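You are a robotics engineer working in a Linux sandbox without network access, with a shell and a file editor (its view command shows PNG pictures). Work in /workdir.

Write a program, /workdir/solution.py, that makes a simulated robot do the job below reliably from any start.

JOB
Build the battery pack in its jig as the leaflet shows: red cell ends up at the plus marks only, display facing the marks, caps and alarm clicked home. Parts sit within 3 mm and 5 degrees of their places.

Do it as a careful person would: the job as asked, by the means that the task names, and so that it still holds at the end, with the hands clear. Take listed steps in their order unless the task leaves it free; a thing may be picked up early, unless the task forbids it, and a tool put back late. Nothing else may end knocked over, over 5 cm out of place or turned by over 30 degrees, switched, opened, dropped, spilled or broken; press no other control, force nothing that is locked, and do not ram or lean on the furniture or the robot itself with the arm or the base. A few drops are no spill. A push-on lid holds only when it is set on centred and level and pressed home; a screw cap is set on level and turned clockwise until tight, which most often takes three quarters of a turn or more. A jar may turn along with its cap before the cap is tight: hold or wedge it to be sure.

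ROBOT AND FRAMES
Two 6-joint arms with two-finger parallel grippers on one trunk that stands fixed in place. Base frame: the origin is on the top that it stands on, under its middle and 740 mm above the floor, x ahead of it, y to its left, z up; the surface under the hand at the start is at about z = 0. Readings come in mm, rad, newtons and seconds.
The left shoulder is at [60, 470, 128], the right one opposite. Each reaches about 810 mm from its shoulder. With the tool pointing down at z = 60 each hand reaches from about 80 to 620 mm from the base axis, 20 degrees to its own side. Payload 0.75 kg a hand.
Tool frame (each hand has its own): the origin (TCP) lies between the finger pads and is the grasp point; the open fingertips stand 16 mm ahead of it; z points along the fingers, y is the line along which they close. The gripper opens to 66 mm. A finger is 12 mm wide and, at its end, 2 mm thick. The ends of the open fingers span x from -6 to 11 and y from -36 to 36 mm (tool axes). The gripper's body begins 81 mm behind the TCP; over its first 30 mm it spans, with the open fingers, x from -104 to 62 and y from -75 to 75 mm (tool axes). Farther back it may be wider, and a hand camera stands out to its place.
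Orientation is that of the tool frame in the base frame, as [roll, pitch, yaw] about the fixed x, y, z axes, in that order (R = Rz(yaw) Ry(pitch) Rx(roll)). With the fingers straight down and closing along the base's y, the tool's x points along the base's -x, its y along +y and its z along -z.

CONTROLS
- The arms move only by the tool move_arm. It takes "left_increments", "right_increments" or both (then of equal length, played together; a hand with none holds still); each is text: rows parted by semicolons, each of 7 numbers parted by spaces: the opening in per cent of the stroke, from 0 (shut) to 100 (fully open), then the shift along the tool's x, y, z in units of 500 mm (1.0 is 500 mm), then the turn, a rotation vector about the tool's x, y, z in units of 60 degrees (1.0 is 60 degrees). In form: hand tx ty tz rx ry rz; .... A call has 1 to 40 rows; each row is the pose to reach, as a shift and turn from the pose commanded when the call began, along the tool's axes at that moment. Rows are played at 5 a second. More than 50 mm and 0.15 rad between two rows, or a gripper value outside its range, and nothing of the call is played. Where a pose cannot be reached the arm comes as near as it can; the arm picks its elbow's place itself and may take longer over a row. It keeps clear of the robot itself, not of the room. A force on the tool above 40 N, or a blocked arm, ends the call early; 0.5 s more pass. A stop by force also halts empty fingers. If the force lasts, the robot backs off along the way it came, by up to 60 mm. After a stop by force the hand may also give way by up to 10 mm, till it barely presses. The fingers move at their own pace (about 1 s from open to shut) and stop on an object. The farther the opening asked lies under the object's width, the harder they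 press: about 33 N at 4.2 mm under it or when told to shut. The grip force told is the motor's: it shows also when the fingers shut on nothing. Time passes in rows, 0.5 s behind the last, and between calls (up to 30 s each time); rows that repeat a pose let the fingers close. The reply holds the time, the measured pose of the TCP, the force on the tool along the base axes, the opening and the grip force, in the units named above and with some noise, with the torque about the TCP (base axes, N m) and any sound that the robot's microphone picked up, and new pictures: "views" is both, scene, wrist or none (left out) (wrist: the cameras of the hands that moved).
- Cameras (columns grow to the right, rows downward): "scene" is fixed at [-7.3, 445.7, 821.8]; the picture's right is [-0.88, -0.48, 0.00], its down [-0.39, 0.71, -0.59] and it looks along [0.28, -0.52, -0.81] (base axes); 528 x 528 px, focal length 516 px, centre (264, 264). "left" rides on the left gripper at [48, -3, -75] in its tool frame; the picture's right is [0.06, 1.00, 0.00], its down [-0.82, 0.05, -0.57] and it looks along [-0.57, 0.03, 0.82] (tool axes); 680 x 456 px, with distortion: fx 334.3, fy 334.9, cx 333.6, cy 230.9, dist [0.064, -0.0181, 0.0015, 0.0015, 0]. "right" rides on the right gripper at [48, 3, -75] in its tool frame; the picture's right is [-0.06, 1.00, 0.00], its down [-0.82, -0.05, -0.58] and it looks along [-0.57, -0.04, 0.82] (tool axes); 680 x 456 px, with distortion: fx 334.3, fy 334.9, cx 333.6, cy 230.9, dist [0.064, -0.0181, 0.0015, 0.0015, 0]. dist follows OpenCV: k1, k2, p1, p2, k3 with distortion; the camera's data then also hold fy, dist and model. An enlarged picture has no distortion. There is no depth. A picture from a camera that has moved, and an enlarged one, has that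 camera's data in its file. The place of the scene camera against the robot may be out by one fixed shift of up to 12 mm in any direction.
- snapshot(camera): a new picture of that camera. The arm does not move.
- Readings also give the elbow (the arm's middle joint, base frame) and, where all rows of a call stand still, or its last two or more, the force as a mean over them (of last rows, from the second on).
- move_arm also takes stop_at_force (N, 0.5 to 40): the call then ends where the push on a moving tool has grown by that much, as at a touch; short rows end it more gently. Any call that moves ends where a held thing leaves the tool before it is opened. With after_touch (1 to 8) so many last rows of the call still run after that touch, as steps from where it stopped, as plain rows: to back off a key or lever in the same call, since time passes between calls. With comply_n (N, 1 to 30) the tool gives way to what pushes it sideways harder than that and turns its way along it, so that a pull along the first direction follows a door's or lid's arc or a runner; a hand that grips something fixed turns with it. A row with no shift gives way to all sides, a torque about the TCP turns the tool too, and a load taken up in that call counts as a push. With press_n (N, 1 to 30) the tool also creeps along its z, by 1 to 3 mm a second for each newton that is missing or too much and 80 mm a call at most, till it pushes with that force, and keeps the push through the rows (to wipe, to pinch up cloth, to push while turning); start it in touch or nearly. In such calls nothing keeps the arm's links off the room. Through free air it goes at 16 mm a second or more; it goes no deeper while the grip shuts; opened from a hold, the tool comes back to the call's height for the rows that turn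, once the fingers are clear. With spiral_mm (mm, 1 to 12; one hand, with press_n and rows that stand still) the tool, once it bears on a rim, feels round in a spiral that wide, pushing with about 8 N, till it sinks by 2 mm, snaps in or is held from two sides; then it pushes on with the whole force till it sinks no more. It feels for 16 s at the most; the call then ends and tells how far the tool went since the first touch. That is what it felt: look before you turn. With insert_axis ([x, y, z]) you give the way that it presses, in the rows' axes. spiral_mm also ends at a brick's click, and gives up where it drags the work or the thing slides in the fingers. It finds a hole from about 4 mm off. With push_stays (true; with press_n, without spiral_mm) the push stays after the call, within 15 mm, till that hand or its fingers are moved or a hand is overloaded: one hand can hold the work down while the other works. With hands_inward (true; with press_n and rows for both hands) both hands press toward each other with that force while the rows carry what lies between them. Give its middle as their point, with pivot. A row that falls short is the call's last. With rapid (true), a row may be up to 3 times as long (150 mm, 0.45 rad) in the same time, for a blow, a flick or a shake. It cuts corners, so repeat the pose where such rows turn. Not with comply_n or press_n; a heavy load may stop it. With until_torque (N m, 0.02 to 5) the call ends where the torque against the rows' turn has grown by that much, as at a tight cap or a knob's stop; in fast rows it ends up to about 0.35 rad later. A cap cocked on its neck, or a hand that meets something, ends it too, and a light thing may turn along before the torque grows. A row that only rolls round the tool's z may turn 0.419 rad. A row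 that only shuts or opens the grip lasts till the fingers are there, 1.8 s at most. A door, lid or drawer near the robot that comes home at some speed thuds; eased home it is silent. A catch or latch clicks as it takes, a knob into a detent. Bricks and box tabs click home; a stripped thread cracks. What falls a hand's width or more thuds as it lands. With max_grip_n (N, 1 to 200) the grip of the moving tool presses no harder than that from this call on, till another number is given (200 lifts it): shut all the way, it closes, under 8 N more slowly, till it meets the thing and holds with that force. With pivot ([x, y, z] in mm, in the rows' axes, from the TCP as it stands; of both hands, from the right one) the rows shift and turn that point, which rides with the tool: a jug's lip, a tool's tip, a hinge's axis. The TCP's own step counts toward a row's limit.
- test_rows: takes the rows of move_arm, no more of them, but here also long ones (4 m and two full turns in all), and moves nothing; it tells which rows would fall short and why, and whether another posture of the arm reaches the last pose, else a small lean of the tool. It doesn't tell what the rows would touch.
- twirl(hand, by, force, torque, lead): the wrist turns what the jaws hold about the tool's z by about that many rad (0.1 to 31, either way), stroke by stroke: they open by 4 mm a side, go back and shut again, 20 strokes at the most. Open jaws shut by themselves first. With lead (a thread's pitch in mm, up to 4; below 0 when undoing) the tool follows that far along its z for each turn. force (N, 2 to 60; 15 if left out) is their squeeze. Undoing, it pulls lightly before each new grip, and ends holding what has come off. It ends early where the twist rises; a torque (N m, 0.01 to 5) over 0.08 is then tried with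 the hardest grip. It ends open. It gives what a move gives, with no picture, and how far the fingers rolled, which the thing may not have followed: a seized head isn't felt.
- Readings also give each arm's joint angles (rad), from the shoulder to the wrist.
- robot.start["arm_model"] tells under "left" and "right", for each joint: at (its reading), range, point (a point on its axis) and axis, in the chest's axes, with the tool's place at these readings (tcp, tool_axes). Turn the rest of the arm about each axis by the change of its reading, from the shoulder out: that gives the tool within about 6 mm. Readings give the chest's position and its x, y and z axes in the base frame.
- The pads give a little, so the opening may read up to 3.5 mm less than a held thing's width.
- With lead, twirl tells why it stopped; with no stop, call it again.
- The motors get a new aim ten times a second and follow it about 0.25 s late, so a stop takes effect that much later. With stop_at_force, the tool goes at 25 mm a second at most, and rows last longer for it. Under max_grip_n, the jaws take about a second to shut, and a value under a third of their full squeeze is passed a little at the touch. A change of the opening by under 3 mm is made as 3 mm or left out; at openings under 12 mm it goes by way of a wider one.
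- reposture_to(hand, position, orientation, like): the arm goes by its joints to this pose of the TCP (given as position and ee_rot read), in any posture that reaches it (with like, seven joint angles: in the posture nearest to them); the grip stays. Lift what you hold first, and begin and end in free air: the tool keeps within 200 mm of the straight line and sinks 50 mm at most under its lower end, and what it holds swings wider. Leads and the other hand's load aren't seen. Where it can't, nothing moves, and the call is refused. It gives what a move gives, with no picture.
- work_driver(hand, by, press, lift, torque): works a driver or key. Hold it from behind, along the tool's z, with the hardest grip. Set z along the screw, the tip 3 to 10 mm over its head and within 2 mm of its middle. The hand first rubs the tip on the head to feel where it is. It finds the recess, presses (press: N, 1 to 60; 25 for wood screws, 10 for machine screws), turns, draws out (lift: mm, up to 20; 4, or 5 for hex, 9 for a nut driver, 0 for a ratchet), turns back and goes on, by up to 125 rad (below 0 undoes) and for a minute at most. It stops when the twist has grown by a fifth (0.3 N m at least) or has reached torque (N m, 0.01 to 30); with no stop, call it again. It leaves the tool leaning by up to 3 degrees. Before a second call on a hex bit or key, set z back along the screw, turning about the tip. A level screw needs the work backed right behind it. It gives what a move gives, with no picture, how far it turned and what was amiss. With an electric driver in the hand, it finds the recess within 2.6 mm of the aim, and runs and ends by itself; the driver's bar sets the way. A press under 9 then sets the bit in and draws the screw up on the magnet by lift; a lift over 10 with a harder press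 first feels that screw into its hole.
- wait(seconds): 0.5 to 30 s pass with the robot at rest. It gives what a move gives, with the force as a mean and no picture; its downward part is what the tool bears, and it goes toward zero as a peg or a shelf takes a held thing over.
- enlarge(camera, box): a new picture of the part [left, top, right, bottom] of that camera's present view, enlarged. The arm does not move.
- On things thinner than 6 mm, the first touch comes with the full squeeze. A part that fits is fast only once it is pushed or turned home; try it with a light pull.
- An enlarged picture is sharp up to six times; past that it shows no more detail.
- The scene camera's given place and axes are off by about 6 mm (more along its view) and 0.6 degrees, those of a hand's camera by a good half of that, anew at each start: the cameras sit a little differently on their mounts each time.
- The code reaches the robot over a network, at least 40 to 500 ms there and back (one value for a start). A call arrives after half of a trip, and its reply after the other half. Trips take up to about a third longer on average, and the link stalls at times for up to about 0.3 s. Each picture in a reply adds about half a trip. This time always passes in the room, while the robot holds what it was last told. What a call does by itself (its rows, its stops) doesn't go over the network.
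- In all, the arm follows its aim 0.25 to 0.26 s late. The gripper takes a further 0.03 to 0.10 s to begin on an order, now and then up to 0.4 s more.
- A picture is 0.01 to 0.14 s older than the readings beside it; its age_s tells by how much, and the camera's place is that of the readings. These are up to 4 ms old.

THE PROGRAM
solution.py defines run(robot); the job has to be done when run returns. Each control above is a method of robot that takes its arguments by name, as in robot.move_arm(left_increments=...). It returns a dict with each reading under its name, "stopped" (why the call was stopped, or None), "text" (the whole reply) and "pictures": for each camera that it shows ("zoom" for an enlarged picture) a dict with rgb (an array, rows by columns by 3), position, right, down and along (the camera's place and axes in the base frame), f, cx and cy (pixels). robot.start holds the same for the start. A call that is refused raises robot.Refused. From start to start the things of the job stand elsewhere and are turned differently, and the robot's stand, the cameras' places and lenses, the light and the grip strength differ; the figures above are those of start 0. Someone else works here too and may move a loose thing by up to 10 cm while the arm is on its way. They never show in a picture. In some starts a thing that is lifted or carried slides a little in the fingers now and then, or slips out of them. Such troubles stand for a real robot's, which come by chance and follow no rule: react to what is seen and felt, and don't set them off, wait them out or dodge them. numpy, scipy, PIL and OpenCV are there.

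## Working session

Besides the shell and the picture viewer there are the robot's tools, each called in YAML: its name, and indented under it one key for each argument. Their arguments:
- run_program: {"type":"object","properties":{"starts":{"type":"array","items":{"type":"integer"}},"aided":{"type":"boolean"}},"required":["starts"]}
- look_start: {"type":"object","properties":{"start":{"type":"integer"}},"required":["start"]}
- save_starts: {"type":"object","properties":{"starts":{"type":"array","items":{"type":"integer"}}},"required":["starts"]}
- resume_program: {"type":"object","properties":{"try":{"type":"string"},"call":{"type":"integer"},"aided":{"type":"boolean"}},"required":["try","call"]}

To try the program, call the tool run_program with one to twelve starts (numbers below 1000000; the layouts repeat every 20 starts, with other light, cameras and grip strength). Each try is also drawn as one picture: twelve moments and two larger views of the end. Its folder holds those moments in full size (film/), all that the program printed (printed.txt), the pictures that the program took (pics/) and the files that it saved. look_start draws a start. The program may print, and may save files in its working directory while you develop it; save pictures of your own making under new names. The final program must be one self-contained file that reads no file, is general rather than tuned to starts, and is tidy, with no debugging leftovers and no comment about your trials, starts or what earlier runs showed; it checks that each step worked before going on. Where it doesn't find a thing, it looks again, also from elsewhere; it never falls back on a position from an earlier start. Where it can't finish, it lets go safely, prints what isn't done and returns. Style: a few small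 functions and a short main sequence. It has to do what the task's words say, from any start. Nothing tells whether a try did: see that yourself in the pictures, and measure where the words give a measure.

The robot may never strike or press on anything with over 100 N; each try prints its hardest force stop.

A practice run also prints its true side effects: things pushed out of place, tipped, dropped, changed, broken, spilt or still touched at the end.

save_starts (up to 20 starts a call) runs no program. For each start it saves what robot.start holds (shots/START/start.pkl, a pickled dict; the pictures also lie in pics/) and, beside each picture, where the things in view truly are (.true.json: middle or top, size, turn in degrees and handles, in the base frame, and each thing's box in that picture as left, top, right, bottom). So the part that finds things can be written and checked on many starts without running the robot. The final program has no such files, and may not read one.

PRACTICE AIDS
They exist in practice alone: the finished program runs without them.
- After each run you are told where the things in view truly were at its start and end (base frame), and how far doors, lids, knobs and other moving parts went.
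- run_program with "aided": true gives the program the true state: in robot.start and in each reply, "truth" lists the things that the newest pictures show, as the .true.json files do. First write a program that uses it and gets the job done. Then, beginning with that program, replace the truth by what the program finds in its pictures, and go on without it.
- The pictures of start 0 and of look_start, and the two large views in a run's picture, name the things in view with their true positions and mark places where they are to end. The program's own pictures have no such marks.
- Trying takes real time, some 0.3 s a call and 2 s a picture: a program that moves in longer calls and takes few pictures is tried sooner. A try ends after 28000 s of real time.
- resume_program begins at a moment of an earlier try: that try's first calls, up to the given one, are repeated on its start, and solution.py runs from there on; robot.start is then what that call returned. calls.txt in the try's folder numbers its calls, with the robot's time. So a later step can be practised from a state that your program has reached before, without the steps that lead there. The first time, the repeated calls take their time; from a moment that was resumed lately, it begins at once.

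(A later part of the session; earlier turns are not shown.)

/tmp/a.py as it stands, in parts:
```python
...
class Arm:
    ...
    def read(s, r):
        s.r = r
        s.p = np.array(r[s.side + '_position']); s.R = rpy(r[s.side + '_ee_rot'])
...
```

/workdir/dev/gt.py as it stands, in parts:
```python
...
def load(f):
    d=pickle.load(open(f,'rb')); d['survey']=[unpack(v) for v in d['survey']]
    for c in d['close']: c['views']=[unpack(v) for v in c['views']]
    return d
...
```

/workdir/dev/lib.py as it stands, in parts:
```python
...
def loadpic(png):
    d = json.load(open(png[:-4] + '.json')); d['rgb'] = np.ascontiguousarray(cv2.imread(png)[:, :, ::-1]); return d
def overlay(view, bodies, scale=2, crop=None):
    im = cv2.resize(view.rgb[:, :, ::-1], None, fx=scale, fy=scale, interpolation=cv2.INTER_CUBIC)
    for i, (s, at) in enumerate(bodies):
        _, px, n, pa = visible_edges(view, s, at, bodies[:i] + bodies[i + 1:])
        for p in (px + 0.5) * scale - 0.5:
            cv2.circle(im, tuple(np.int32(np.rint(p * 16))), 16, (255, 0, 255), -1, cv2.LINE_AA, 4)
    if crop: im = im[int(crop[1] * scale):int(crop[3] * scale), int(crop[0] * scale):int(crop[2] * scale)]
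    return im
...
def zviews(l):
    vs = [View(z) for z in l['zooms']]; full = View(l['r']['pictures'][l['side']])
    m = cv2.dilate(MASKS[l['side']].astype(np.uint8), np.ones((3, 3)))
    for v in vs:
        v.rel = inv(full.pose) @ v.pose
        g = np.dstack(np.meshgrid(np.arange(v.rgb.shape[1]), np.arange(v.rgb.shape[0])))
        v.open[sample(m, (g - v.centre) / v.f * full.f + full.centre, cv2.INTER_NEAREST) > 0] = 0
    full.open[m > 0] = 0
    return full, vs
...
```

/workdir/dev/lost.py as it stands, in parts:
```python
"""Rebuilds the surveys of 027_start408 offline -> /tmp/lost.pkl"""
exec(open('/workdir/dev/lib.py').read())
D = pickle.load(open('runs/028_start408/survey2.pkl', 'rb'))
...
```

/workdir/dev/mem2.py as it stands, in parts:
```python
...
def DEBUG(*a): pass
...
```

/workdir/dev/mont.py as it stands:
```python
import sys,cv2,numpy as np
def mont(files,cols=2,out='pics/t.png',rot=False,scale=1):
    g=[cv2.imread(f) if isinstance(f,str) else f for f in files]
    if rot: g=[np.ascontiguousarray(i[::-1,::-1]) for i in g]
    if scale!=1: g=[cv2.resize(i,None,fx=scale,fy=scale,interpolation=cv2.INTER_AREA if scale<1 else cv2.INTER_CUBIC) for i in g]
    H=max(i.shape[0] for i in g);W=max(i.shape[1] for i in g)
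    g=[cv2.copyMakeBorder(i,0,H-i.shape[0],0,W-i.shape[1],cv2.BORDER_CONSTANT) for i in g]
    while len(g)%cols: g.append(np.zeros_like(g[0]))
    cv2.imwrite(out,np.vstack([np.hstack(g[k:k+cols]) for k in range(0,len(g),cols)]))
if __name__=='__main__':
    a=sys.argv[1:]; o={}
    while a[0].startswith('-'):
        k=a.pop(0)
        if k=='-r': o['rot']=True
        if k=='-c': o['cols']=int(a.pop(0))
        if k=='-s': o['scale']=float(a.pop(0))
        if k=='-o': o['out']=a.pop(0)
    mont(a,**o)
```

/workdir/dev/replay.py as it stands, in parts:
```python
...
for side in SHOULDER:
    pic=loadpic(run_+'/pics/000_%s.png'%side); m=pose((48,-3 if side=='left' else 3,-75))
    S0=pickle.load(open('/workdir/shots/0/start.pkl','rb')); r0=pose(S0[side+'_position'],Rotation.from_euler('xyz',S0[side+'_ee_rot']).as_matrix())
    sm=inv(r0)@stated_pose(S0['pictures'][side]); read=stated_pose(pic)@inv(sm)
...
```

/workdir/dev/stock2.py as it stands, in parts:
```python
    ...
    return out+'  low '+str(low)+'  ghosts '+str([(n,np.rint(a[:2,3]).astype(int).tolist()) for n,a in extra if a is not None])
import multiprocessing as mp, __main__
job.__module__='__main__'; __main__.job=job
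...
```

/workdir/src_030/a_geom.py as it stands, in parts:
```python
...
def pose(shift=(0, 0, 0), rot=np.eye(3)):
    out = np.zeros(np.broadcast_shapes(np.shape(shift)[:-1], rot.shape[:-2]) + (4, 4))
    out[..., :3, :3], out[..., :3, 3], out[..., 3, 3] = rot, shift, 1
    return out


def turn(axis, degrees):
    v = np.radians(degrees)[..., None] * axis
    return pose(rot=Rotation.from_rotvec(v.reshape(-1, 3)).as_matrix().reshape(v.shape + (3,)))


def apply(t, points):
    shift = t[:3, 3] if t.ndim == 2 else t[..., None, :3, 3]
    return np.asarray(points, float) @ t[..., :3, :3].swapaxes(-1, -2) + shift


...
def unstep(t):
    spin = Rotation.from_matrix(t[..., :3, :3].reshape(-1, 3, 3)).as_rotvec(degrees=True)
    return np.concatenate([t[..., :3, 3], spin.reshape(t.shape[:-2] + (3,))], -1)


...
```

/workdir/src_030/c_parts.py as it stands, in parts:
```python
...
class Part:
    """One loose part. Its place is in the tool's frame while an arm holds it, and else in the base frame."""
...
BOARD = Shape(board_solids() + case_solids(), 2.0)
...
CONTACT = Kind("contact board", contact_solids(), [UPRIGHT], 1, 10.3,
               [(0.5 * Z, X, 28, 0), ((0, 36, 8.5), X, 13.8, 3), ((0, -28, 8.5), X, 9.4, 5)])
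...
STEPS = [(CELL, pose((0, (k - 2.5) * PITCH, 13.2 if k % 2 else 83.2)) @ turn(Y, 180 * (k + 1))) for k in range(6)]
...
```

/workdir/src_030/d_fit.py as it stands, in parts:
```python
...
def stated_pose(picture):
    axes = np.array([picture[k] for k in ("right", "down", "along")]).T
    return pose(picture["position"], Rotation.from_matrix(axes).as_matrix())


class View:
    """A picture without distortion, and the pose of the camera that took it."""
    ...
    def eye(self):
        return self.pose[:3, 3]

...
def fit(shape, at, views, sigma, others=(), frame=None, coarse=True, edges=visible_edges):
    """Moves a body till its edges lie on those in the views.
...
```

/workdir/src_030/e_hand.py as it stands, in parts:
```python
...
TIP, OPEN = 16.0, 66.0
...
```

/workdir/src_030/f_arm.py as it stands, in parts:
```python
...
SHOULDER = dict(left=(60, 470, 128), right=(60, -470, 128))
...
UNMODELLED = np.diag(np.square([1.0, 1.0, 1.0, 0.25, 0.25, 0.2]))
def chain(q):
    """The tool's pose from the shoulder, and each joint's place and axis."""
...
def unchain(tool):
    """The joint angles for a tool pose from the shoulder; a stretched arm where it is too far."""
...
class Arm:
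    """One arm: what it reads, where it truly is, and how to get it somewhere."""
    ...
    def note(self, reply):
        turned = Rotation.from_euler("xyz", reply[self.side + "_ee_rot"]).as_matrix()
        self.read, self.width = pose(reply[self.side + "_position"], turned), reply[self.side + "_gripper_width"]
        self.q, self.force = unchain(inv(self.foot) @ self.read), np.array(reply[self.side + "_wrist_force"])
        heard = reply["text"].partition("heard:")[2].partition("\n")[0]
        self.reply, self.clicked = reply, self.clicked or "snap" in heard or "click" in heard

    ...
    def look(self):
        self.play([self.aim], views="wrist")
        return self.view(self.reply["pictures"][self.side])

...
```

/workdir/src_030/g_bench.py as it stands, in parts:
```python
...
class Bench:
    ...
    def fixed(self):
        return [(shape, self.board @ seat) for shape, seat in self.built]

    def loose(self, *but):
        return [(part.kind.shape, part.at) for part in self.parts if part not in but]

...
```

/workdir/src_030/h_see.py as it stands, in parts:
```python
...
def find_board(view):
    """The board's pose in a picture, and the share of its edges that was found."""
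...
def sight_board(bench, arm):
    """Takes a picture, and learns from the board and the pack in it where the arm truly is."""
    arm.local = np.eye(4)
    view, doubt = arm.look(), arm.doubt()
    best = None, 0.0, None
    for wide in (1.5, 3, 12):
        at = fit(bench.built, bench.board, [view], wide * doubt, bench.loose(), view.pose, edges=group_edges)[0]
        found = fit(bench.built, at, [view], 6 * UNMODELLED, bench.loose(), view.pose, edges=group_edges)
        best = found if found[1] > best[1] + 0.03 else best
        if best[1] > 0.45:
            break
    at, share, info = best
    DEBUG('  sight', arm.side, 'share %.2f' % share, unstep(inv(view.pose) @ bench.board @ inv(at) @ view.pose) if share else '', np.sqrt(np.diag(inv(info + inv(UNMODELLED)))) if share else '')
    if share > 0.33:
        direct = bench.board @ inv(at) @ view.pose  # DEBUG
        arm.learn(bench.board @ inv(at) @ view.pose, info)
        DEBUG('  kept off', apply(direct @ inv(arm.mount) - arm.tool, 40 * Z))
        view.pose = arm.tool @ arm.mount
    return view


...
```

View /tmp/m.png

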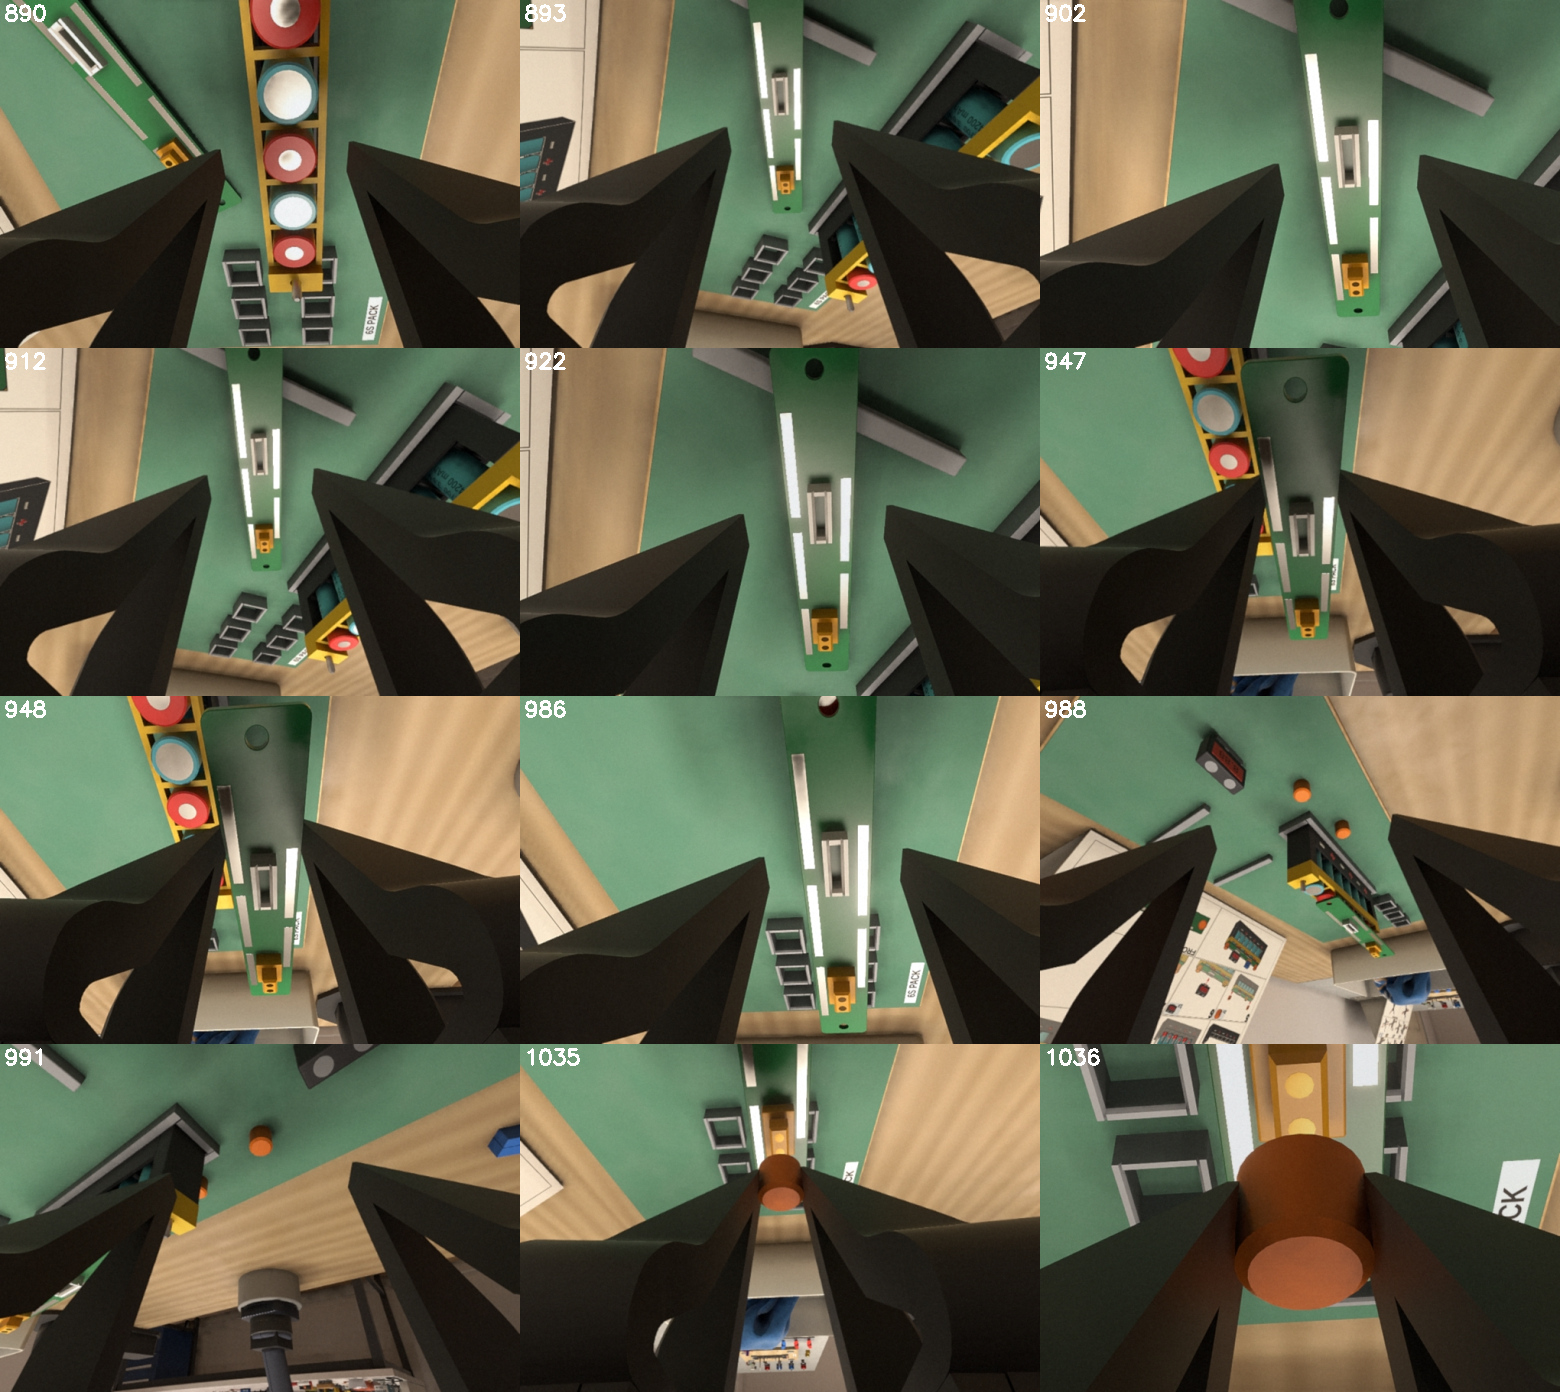

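```bash
cd /workdir && cat > dev/replay2.py <<'EOF'
"""Replays the right arm's sightings of 030_start444 up to the contact board."""
exec(open('/workdir/dev/lib.py').read())
run_='/workdir/runs/030_start444'
def reply(side,q,width,pic):
    at=pose(SHOULDER[side])@chain(q)[0]
    return {side+'_position':at[:3,3],side+'_ee_rot':Rotation.from_matrix(at[:3,:3]).as_euler('xyz'),side+'_gripper_width':width,side+'_wrist_force':0*Z,'text':'','stopped':None,'pictures':{side:pic}}
class R: pass
S0=pickle.load(open('/workdir/shots/0/start.pkl','rb'))
def newarm(side):
    pic=loadpic(run_+'/pics/000_%s.png'%side)
    r0=pose(S0[side+'_position'],Rotation.from_euler('xyz',S0[side+'_ee_rot']).as_matrix())
    sm=inv(r0)@stated_pose(S0['pictures'][side]); read=stated_pose(pic)@inv(sm)
    r=R(); r.start=reply(side,unchain(inv(pose(SHOULDER[side]))@read),66.1,pic); return Arm(r,side)
class B(Bench):
    def __init__(s): s.parts=[]; s.built=[(BOARD,np.eye(4))]
bench=B(); bench.board=find_board(View(loadpic(run_+'/pics/000_scene.png')))[0]; print(bench.board[:3,3])
arm=newarm('right')
def goto(n,width,kind='right'):
    pic=loadpic(run_+'/pics/%03d_%s.png'%(n,kind)); q=unchain(inv(arm.foot)@stated_pose(pic)@inv(arm.stated_mount))
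    arm.note(reply('right',q,width,pic)); arm.look=lambda: arm.view(pic); return pic
def built(k): bench.built=[(BOARD,np.eye(4))]+[(s.shape,a) for s,a in STEPS[:k]]
for n in (37,40,44,48,52,55,57,63): goto(n,66); sight_board(bench,arm)
for n,w,k in ((786,40,6),(810,40,6),(848,27,6),(893,40,7),(912,40,7)): built(k); goto(n,w); print(n); sight_board(bench,arm)
if __name__=='__main__':
    goto(947,27); arm.local=np.eye(4)
    part=Part(CONTACT,pose((-38,0,28.3))@bench.board@STEPS[7][1]); bench.parts=[part]
    view=arm.look(); part.at=fit(CONTACT.shape,part.at,[view],[6,6,6,3,3,3])[0]; print('part',part.middle)
    doubt=arm.doubt(); print('doubt',np.sqrt(np.diag(doubt)))
    ims=[]
    for rep in range(4):
        for wide in (1.5,3,12):
            at=fit(bench.built,bench.board,[view],wide*doubt,bench.loose(),view.pose,edges=group_edges)[0]
            at,share,info=fit(bench.built,at,[view],6*UNMODELLED,bench.loose(),view.pose,edges=group_edges)
            d=unstep(inv(view.pose)@bench.board@inv(at)@view.pose)
            print(wide,'share %.2f'%share,d,'tip',apply(bench.board@inv(at)@arm.tool-arm.tool,TIP*Z),'mahal %.1f'%np.sqrt(d@inv(doubt)@d))
            if rep<2: ims.append(overlay(view,[(s,at@p) for s,p in bench.built]+bench.loose(),1))
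    cv2.imwrite('/tmp/m.png',np.vstack([np.hstack(ims[:3]),np.hstack(ims[3:])]))
EOF
python dev/replay2.py; grep -h "  sight" runs/02[68]*/debug.txt | wc -l; grep -h -A1 "  sight" runs/026_start304/debug.txt | head -20
```

```text
[275.06 -35.87   0.  ]
  sight right share 0.52 [ -6.51 -11.01  -6.37  -0.79   1.29   1.6 ] [0.61 0.68 0.37 0.12 0.09 0.07]
  kept off [-0.09 -0.08 -0.07]
  sight right share 0.57 [ 5.08 -1.75 -4.53 -0.45 -0.14 -0.18] [0.58 0.62 0.4  0.09 0.09 0.08]
  kept off [-0.04  0.03 -0.34]
  sight right share 0.59 [-0.97  1.83  2.28  0.31 -0.08  0.02] [0.6  0.69 0.45 0.13 0.08 0.06]
  kept off [-0.15  0.01 -0.07]
  sight right share 0.64 [ 0.71 -2.06  0.54 -0.31  0.01 -0.09] [0.71 0.65 0.57 0.08 0.11 0.1 ]
  kept off [-0.05 -0.14 -0.78]
  sight right share 0.72 [-0.97  0.11 -1.99  0.    0.21  0.04] [0.75 0.7  0.52 0.11 0.11 0.07]
  kept off [ 0.18 -0.45  0.62]
  sight right share 0.65 [-0.54 -0.42 -2.05 -0.06 -0.03 -0.09] [0.77 0.7  0.61 0.1  0.1  0.1 ]
  kept off [-0.23 -0.14  0.55]
  sight right share 0.54 [ 0.81 -1.29 -0.14 -0.3  -0.04  0.01] [0.59 0.68 0.35 0.11 0.1  0.08]
  kept off [-0.05  0.36 -0.19]
  sight right share 0.59 [-1.28 -0.28  0.7   0.01  0.2   0.06] [0.67 0.65 0.46 0.12 0.11 0.07]
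  kept off [-0.08  0.35 -0.33]
786
  sight right share 0.70 [ 1.84 -0.99  0.48 -0.21 -0.19 -0.17] [0.45 0.51 0.37 0.1  0.12 0.08]
  kept off [-0.11 -0.03 -0.38]
810
  sight right share 0.70 [ 0.42 -0.34  1.33 -0.16  0.   -0.16] [0.45 0.54 0.39 0.11 0.12 0.08]
  kept off [ 0.04 -0.04 -0.37]
848
  sight right share 0.51 [ 1.63 -0.25  0.21 -0.1  -0.39 -0.39] [0.31 0.32 0.26 0.09 0.09 0.1 ]
  kept off [-0.1  -0.04 -0.03]
893
  sight right share 0.56 [ 2.04 -0.6  -0.55  0.04 -0.51 -0.29] [0.39 0.34 0.18 0.07 0.1  0.07]
  kept off [-0.19 -0.07  0.13]
912
  sight right share 0.57 [ 1.37 -0.04  0.02  0.05 -0.37 -0.23] [0.38 0.31 0.18 0.07 0.1  0.07]
  kept off [-0.13 -0.04  0.12]
part [237.9  -35.43 134.42]
doubt [1.14 1.14 1.11 0.29 0.27 0.22]
1.5 share 0.73 [ 0.09 -0.96 -0.18  0.03  0.05 -0.22] tip [-0.18 -0.86 -0.56] mahal 1.3
3 share 0.73 [ 0.1  -0.96 -0.18  0.03  0.05 -0.22] tip [-0.18 -0.86 -0.57] mahal 1.3
12 share 0.73 [ 0.1  -0.97 -0.18  0.03  0.05 -0.22] tip [-0.18 -0.86 -0.57] mahal 1.4
1.5 share 0.73 [ 0.09 -0.96 -0.18  0.03  0.05 -0.22] tip [-0.18 -0.86 -0.57] mahal 1.3
3 share 0.73 [ 0.1  -0.96 -0.18  0.03  0.05 -0.22] tip [-0.18 -0.86 -0.57] mahal 1.3
12 share 0.73 [ 0.1  -0.96 -0.18  0.03  0.05 -0.22] tip [-0.18 -0.86 -0.57] mahal 1.4
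1.5 share 0.73 [ 0.09 -0.96 -0.19  0.03  0.05 -0.22] tip [-0.18 -0.86 -0.56] mahal 1.3
3 share 0.73 [ 0.1  -0.96 -0.18  0.03  0.05 -0.22] tip [-0.18 -0.86 -0.57] mahal 1.3
12 share 0.73 [ 0.1  -0.97 -0.18  0.03  0.05 -0.22] tip [-0.18 -0.86 -0.57] mahal 1.4
1.5 share 0.73 [ 0.09 -0.96 -0.18  0.03  0.05 -0.22] tip [-0.18 -0.86 -0.57] mahal 1.3
3 share 0.73 [ 0.1  -0.96 -0.18  0.03  0.05 -0.22] tip [-0.18 -0.86 -0.57] mahal 1.3
12 share 0.73 [ 0.1  -0.96 -0.18  0.03  0.05 -0.22] tip [-0.18 -0.86 -0.57] mahal 1.4
1015
  sight left share 0.48 [  2.29 -12.44 -11.21  -0.04  -0.36  -3.38] [0.64 0.63 0.37 0.12 0.11 0.06]
  kept off [-0.08  0.04 -0.05]
  sight left share 0.61 [-5.09 -0.17 -0.73 -0.14  0.71 -0.13] [0.54 0.57 0.31 0.1  0.08 0.07]
  kept off [-0.03 -0.05 -0.  ]
  sight left share 0.57 [-0.6  -4.31 -1.67 -1.05 -0.1   0.09] [0.61 0.65 0.44 0.13 0.09 0.06]
  kept off [ 0.37  0.2  -0.04]
  sight left share 0.64 [ 0.63 -1.08  0.82  0.04 -0.16 -0.06] [0.68 0.62 0.54 0.07 0.1  0.08]
  kept off [ 0.11  0.11 -0.49]
  sight left share 0.59 [ 1.37  0.71 -0.78  0.24 -0.08 -0.18] [0.65 0.69 0.47 0.11 0.1  0.07]
  kept off [0.3  0.07 0.46]
  sight left share 0.53 [-0.45  0.1   0.27  0.05  0.07 -0.1 ] [0.82 0.75 0.7  0.11 0.11 0.12]
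  kept off [ 0.03 -0.53 -0.12]
  sight left share 0.51 [ 1.49 -1.53 -0.32 -0.42 -0.01 -0.1 ] [0.7  0.75 0.46 0.13 0.12 0.1 ]
  kept off [-0.42 -0.65 -0.48]
  sight left share 0.56 [ 1.51  0.72  0.75 -0.03 -0.29 -0.12] [0.69 0.69 0.57 0.13 0.12 0.06]
  kept off [-0.08 -0.23 -0.27]
  sight right share 0.46 [  6.9  -10.39  -7.49  -0.61   1.9    1.52] [0.56 0.68 0.36 0.12 0.09 0.07]
  kept off [-0.07 -0.03 -0.04]
  sight right share 0.62 [ 4.06 -0.73 -0.31 -0.59 -0.03 -0.63] [0.59 0.62 0.41 0.09 0.09 0.08]
  kept off [-0.03  0.08 -0.44]
```

View /tmp/m.png

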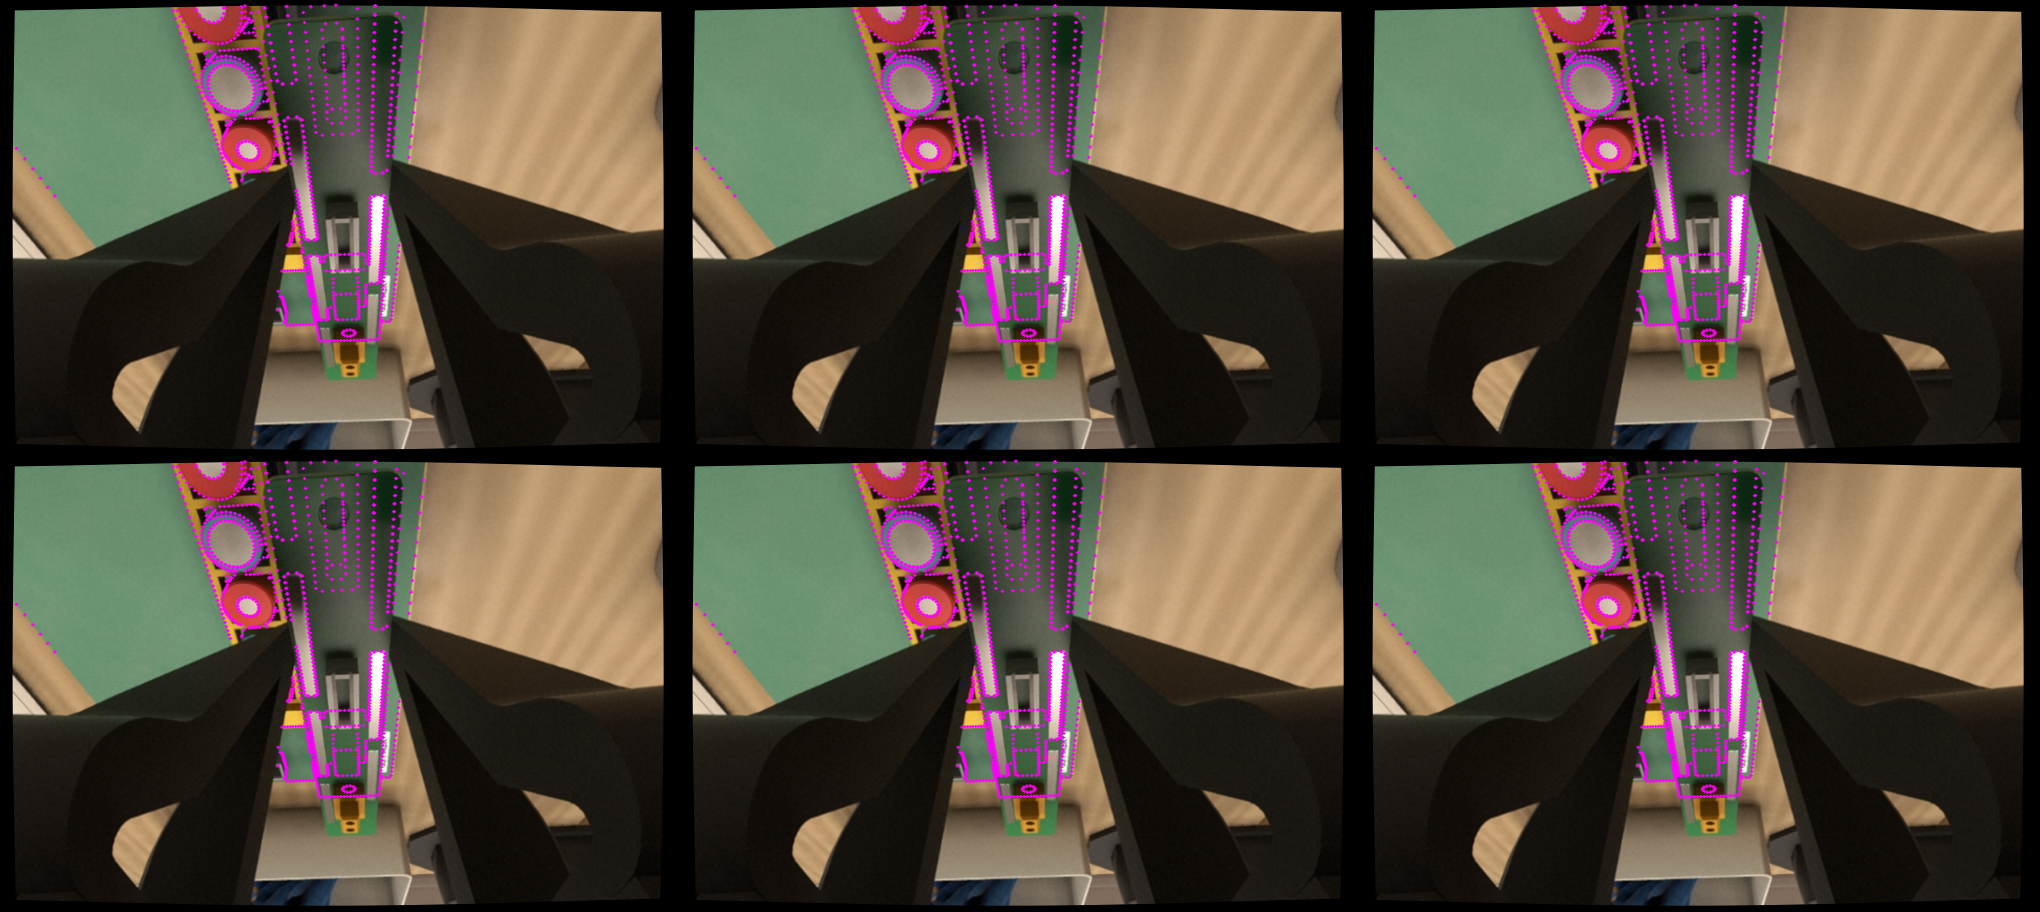

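```bash
cd /workdir && cat dev/shares.py; cat > /tmp/r3.py <<'EOF'
__name__='x'
exec(open('/workdir/dev/replay2.py').read().replace("arm=newarm('right')","arm=newarm('right'); DEBUG=lambda *a:None"))
true=pose((392-282,-61+25,0))@pose(bench.board[:3,3])@pose(25*Z)@turn(Z,-63+90)@pose(-CONTACT.middle)
ims=[]
for n,z in ((893,902),(912,922)):
    goto(n,40); bench.parts=[]; sight_board(bench,arm)
    pic=loadpic(run_+'/pics/%03d_zoom.png'%z)
    # the hand moved between the wide and the enlarged picture
    wide=loadpic(run_+'/pics/%03d_right.png'%n)
    print(n,wide['position'],pic['position'],pic['along'],wide['along'],pic['f'],pic['cx'],pic['cy'])
    q=unchain(inv(arm.foot)@pose(pic['position'],stated_pose(wide)[:3,:3])@inv(arm.stated_mount)); arm.note(reply('right',q,40,pic))
    view=arm.view(pic)
    at=true
    for s in ([8,8,6,6,6,6],[2.5,2.5,1.5,2,2,3]): at,share,_=fit(CONTACT.shape,at,[view],s,bench.fixed(),pose(apply(at,CONTACT.middle)))
    print('true',apply(at,CONTACT.middle),share, 'tool on part',apply(inv(at)@arm.tool,TIP*Z))
    ims.append(overlay(view,[(CONTACT.shape,at)],1))
    for k in (-75,-50,-25,25,50,75):
        a=at@pose(k*Y); a,sh,_=fit(CONTACT.shape,a,[view],[2.5,2.5,1.5,2,2,3],bench.fixed(),pose(apply(a,CONTACT.middle))); print(k,'%.2f'%sh,unstep(inv(at)@a))
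        if k==-50: ims.append(overlay(view,[(CONTACT.shape,a)],1))
cv2.imwrite('/tmp/m.png',np.vstack([np.hstack(ims[:2]),np.hstack(ims[2:])]))
EOF
python /tmp/r3.py
```

```text
import re, glob, sys, collections, numpy as np
out = collections.defaultdict(list)
for f in sorted(glob.glob('runs/02[56]*/debug.txt')):
    L = [l for l in open(f) if not l.startswith('    step')]
    kind, state = None, None
    for i, l in enumerate(L):
        if l.startswith('MOVE'):
            kind, state = re.match(r'MOVE ([a-z ]+)', l).group(1).strip(), 'pick'
        if 'gripped' in l: state = 'hand'
        if l.startswith('  left'): state = 'after'
        m = re.match(r'  refit share ([\d.]+)', l)
        if m:
            nxt = L[i + 2].strip()[:60]
            out[kind, state].append((float(m.group(1)), f[5:17], L[i + 1].strip(), nxt))
for k, v in sorted(out.items()):
    s = np.array([x[0] for x in v]); print(k, len(s), np.percentile(s, [0, 5, 25, 50]).round(2))
    for x in sorted(v):
        if x[0] < 0.5: print('      ', x)
[275.06 -35.87   0.  ]
786
810
848
893
912
893 [416.7, -111.9, 182.2] [417.5, -114.0, 150.9] [-0.2795, 0.5632, -0.7776] [-0.2729, 0.5703, -0.7748] 443.8 395.3 299.1
true [384.9  -77.29  26.68] 0.41966210864056197 tool on part [ 0.92 -0.15 43.98]
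-75 0.26 [ -0.21 -79.03  -0.87  -1.73   1.73  -0.36]
-50 0.28 [  0.11 -49.84  -1.36   0.99  -0.85   0.04]
-25 0.34 [  0.08 -22.86  -1.15   1.55  -0.05   0.07]
25 0.43 [-0.05 28.59  0.42  2.35  1.    0.17]
50 0.75 [-0.11 50.46  1.05  2.12  1.12  0.19]
75 0.42 [-0.17 74.71  2.16  2.1   0.69  0.15]
912 [418.9, -114.6, 176.8] [419.7, -116.6, 152.5] [-0.2717, 0.5653, -0.7789] [-0.2788, 0.557, -0.7823] 450.0 376.7 303.3
true [384.98 -76.75  26.84] 0.3911754992808104 tool on part [ 0.03 -4.69 44.35]
-75 0.23 [  0.03 -75.8   -0.87  -0.21   4.43   0.08]
-50 0.25 [ -0.12 -50.18   0.1    0.34   0.15  -0.06]
-25 0.32 [  0.06 -23.04  -0.76   1.2    0.02   0.08]
25 0.42 [-0.04 28.65  0.47  2.42  0.7   0.16]
50 0.74 [-0.08 50.43  1.06  2.08  0.72  0.15]
75 0.42 [-0.14 74.82  2.13  2.33  0.62  0.15]
```

View /tmp/m.png

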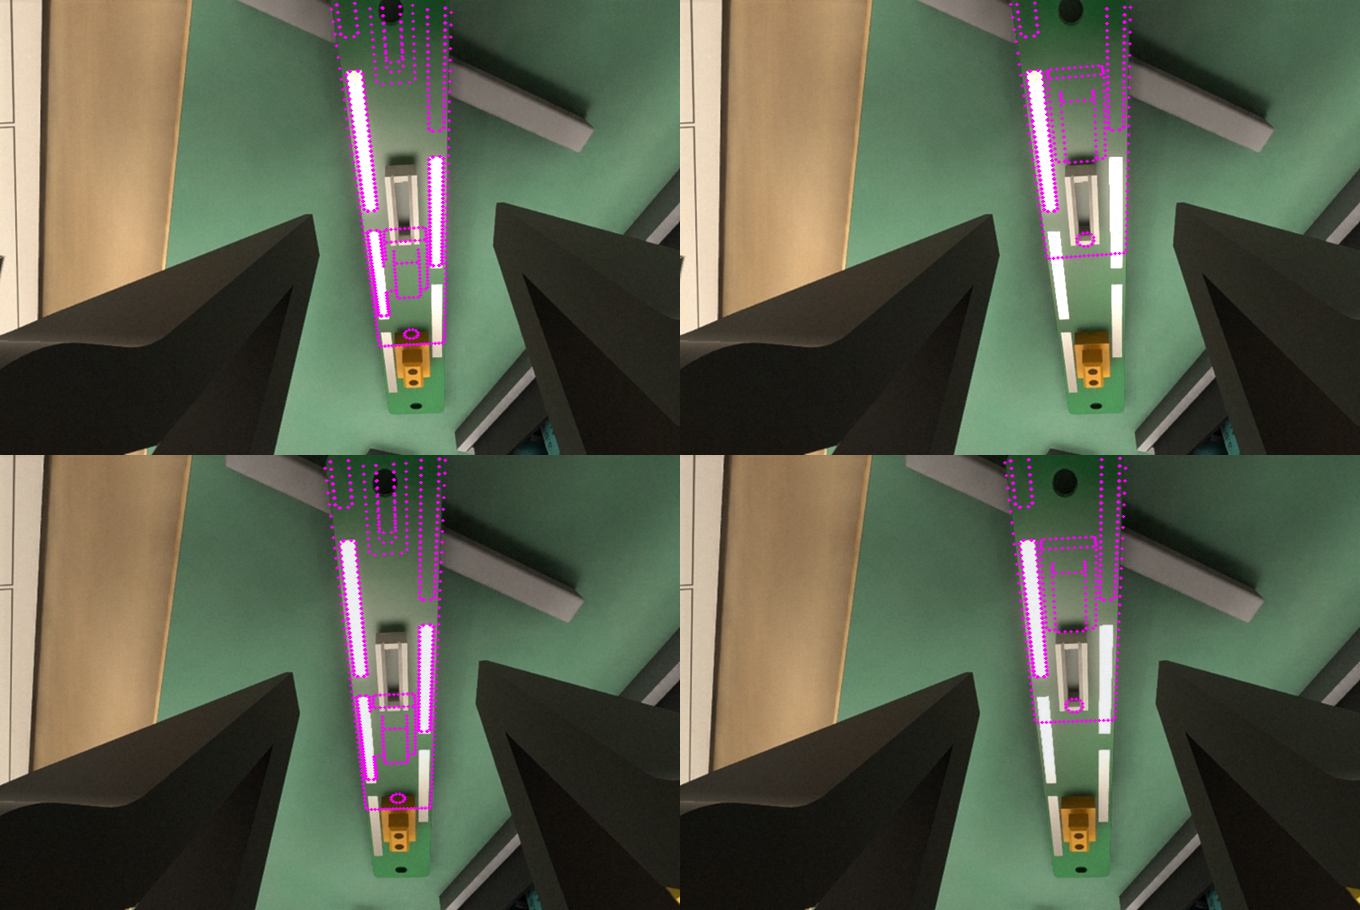

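```bash
cd /workdir && sed -i "s#runs/02\[56\]\*#runs/02[3-8]*#" dev/shares.py && ls -d runs/02[3-8]*/debug.txt | wc -l && python dev/shares.py | cut -c1-150
```

```text
23
('alarm', 'after') 1 [0.51 0.51 0.51 0.51]
('alarm', 'hand') 44 [0.41 0.54 0.66 0.7 ]
       (0.41, '026_start336', '[show 47]', 'sight right share 0.76 [-0.42  1.31  0.41 -0.04  0.12  0.03]')
       (0.46, '026_start336', '[show 55]', 'sight right share 0.74 [-0.43  1.27  0.21 -0.05  0.07 -0.  ]')
('alarm', 'pick') 44 [0.48 0.58 0.66 0.72]
       (0.48, '026_start323', '[show 42]', 'gripped 36.9 of 38.0 [ 0.61  0.13 -1.97  0.07  0.11  0.04]')
('cell', 'after') 138 [0.58 0.63 0.69 0.73]
('cell', 'hand') 148 [0.58 0.63 0.67 0.71]
('cell', 'pick') 158 [0.02 0.55 0.6  0.66]
       (0.02, '028_start408', '[show 16]', 'TROUBLE the cell is not where it was')
('contact board', 'after') 27 [0.56 0.66 0.7  0.78]
('contact board', 'hand') 23 [0.68 0.7  0.76 0.79]
('contact board', 'pick') 30 [0.34 0.35 0.7  0.78]
       (0.34, '026_start304', '[show 28]', 'MOVE contact board [409.28 -51.52  18.67] right cost 12.5 Tr')
       (0.35, '026_start304', '[show 27]', 'MOVE contact board [408.74 -52.58  19.31] right cost 11.3 Tr')
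       (0.36, '026_start304', '[show 29]', 'gripped 7.9 of 13.8 [ 1.2   1.18 -1.46 -0.26 -0.11 -0.02]')
('lock cap', 'after') 1 [0.77 0.77 0.77 0.77]
('lock cap', 'hand') 47 [0.6  0.67 0.73 0.78]
('lock cap', 'pick') 50 [0.   0.2  0.75 0.82]
       (0.0, '025_start309', '[show 34]', 'TROUBLE the lock cap is not where it was')
       (0.0, '026_start325', '[show 48]', 'TROUBLE the lock cap is not where it was')
       (0.0, '026_start327', '[show 34]', 'TROUBLE the lock cap is not where it was')
       (0.45, '025_start310', '[show 40]', 'gripped 14.4 of 16.0 [-0.18  0.06  0.13  0.21  0.53 -0.03]')
('socket cap', 'hand') 44 [0.4  0.57 0.69 0.74]
       (0.4, '026_start339', '[show 52]', 'TROUBLE the socket cap has slipped')
       (0.41, '025_start318', '[show 46]', "TEXT 2188.0 None ['heard: snap']")
('socket cap', 'pick') 45 [0.   0.46 0.75 0.81]
       (0.0, '025_start304', '[show 53]', 'TROUBLE the socket cap is not where it was')
       (0.0, '026_start339', '[show 48]', 'TROUBLE the socket cap is not where it was')
       (0.41, '025_start313', '[show 48]', 'TROUBLE the socket cap is not where it was')
('spacer', 'after') 23 [0.55 0.57 0.67 0.71]
('spacer', 'hand') 78 [0.65 0.69 0.74 0.78]
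('spacer', 'pick') 30 [0.06 0.45 0.63 0.66]
       (0.06, '025_start306', '[show 23]', 'TROUBLE the spacer is not where it was')
       (0.37, '025_start309', '[show 19]', 'gripped 27.0 of 28.0 [-0.45  0.42 -0.83 -0.27 -0.01  0.1 ]')
```

```bash
cd /workdir && python - <<'EOF'
import cv2, numpy as np
L=[('026_start304',27),('026_start304',29),('025_start309',19),('026_start336',47),('026_start336',55),('025_start310',40),('026_start323',42),('025_start318',46),('025_start313',48)]
ims=[]
for r,n in L:
    im=cv2.resize(cv2.imread('runs/%s/show%03d.jpg'%(r,n)),(600,402),interpolation=cv2.INTER_AREA); cv2.putText(im,r,(60,22),0,0.7,(255,255,255),2); ims.append(im)
cv2.imwrite('/tmp/m.png',np.vstack([np.hstack(ims[i:i+3]) for i in (0,3,6)]))
EOF
grep -v "^    step\|kept off" runs/025_start309/debug.txt | grep -B8 -A14 "show 19\]" | cut -c1-170
```

```text
  [show 17]
  left -1.0 False
  refit share 0.81 [-0.01  0.13 -0.5   0.17 -0.01  0.  ] wide 1 
  [show 18]
  seated [275.44  46.11  47.7 ] off [-0.01  0.13 -0.5 ]
MOVE spacer [ 126.59 -137.83    7.19] right cost 4.9 True t 775.2 tilts 5 0 width 28 cpu 91
  sight right share 0.69 [ 0.67  1.9   0.68  0.24  0.25 -0.1 ] [0.45 0.58 0.41 0.11 0.11 0.09]
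  refit share 0.37 [ 1.01 -1.06  1.51 -3.51 -4.55  0.11] wide 4 
  [show 19]
  gripped 27.0 of 28.0 [-0.45  0.42 -0.83 -0.27 -0.01  0.1 ]
  sight right share 0.69 [ 1.78  0.81  0.68 -0.03 -0.19 -0.18] [0.27 0.31 0.22 0.09 0.08 0.09]
  refit share 0.74 [ 0.25 -0.24  1.   -1.44  0.05  0.08] wide 1 
  [show 20]
FAULT spacer 1 -1
  [show 21]
  sight right share 0.69 [ 1.54 -0.12  0.32 -0.17 -0.18 -0.12] [0.28 0.35 0.26 0.09 0.07 0.08]
  refit share 0.71 [-0.01 -0.02 -0.14  0.28 -0.01  0.03] wide 1 
  [show 22]
  refit share 0.67 [0.09 0.06 0.14 0.57 0.03 0.01] wide 1 
  [show 23]
  level 0.23745115490998359 [-1.2   0.85 22.76 -0.01  0.41  0.05]
  left -0.1 False
  refit share 0.56 [ 0.6  -1.15  0.18  0.19  0.51 -0.12] wide 4 
```

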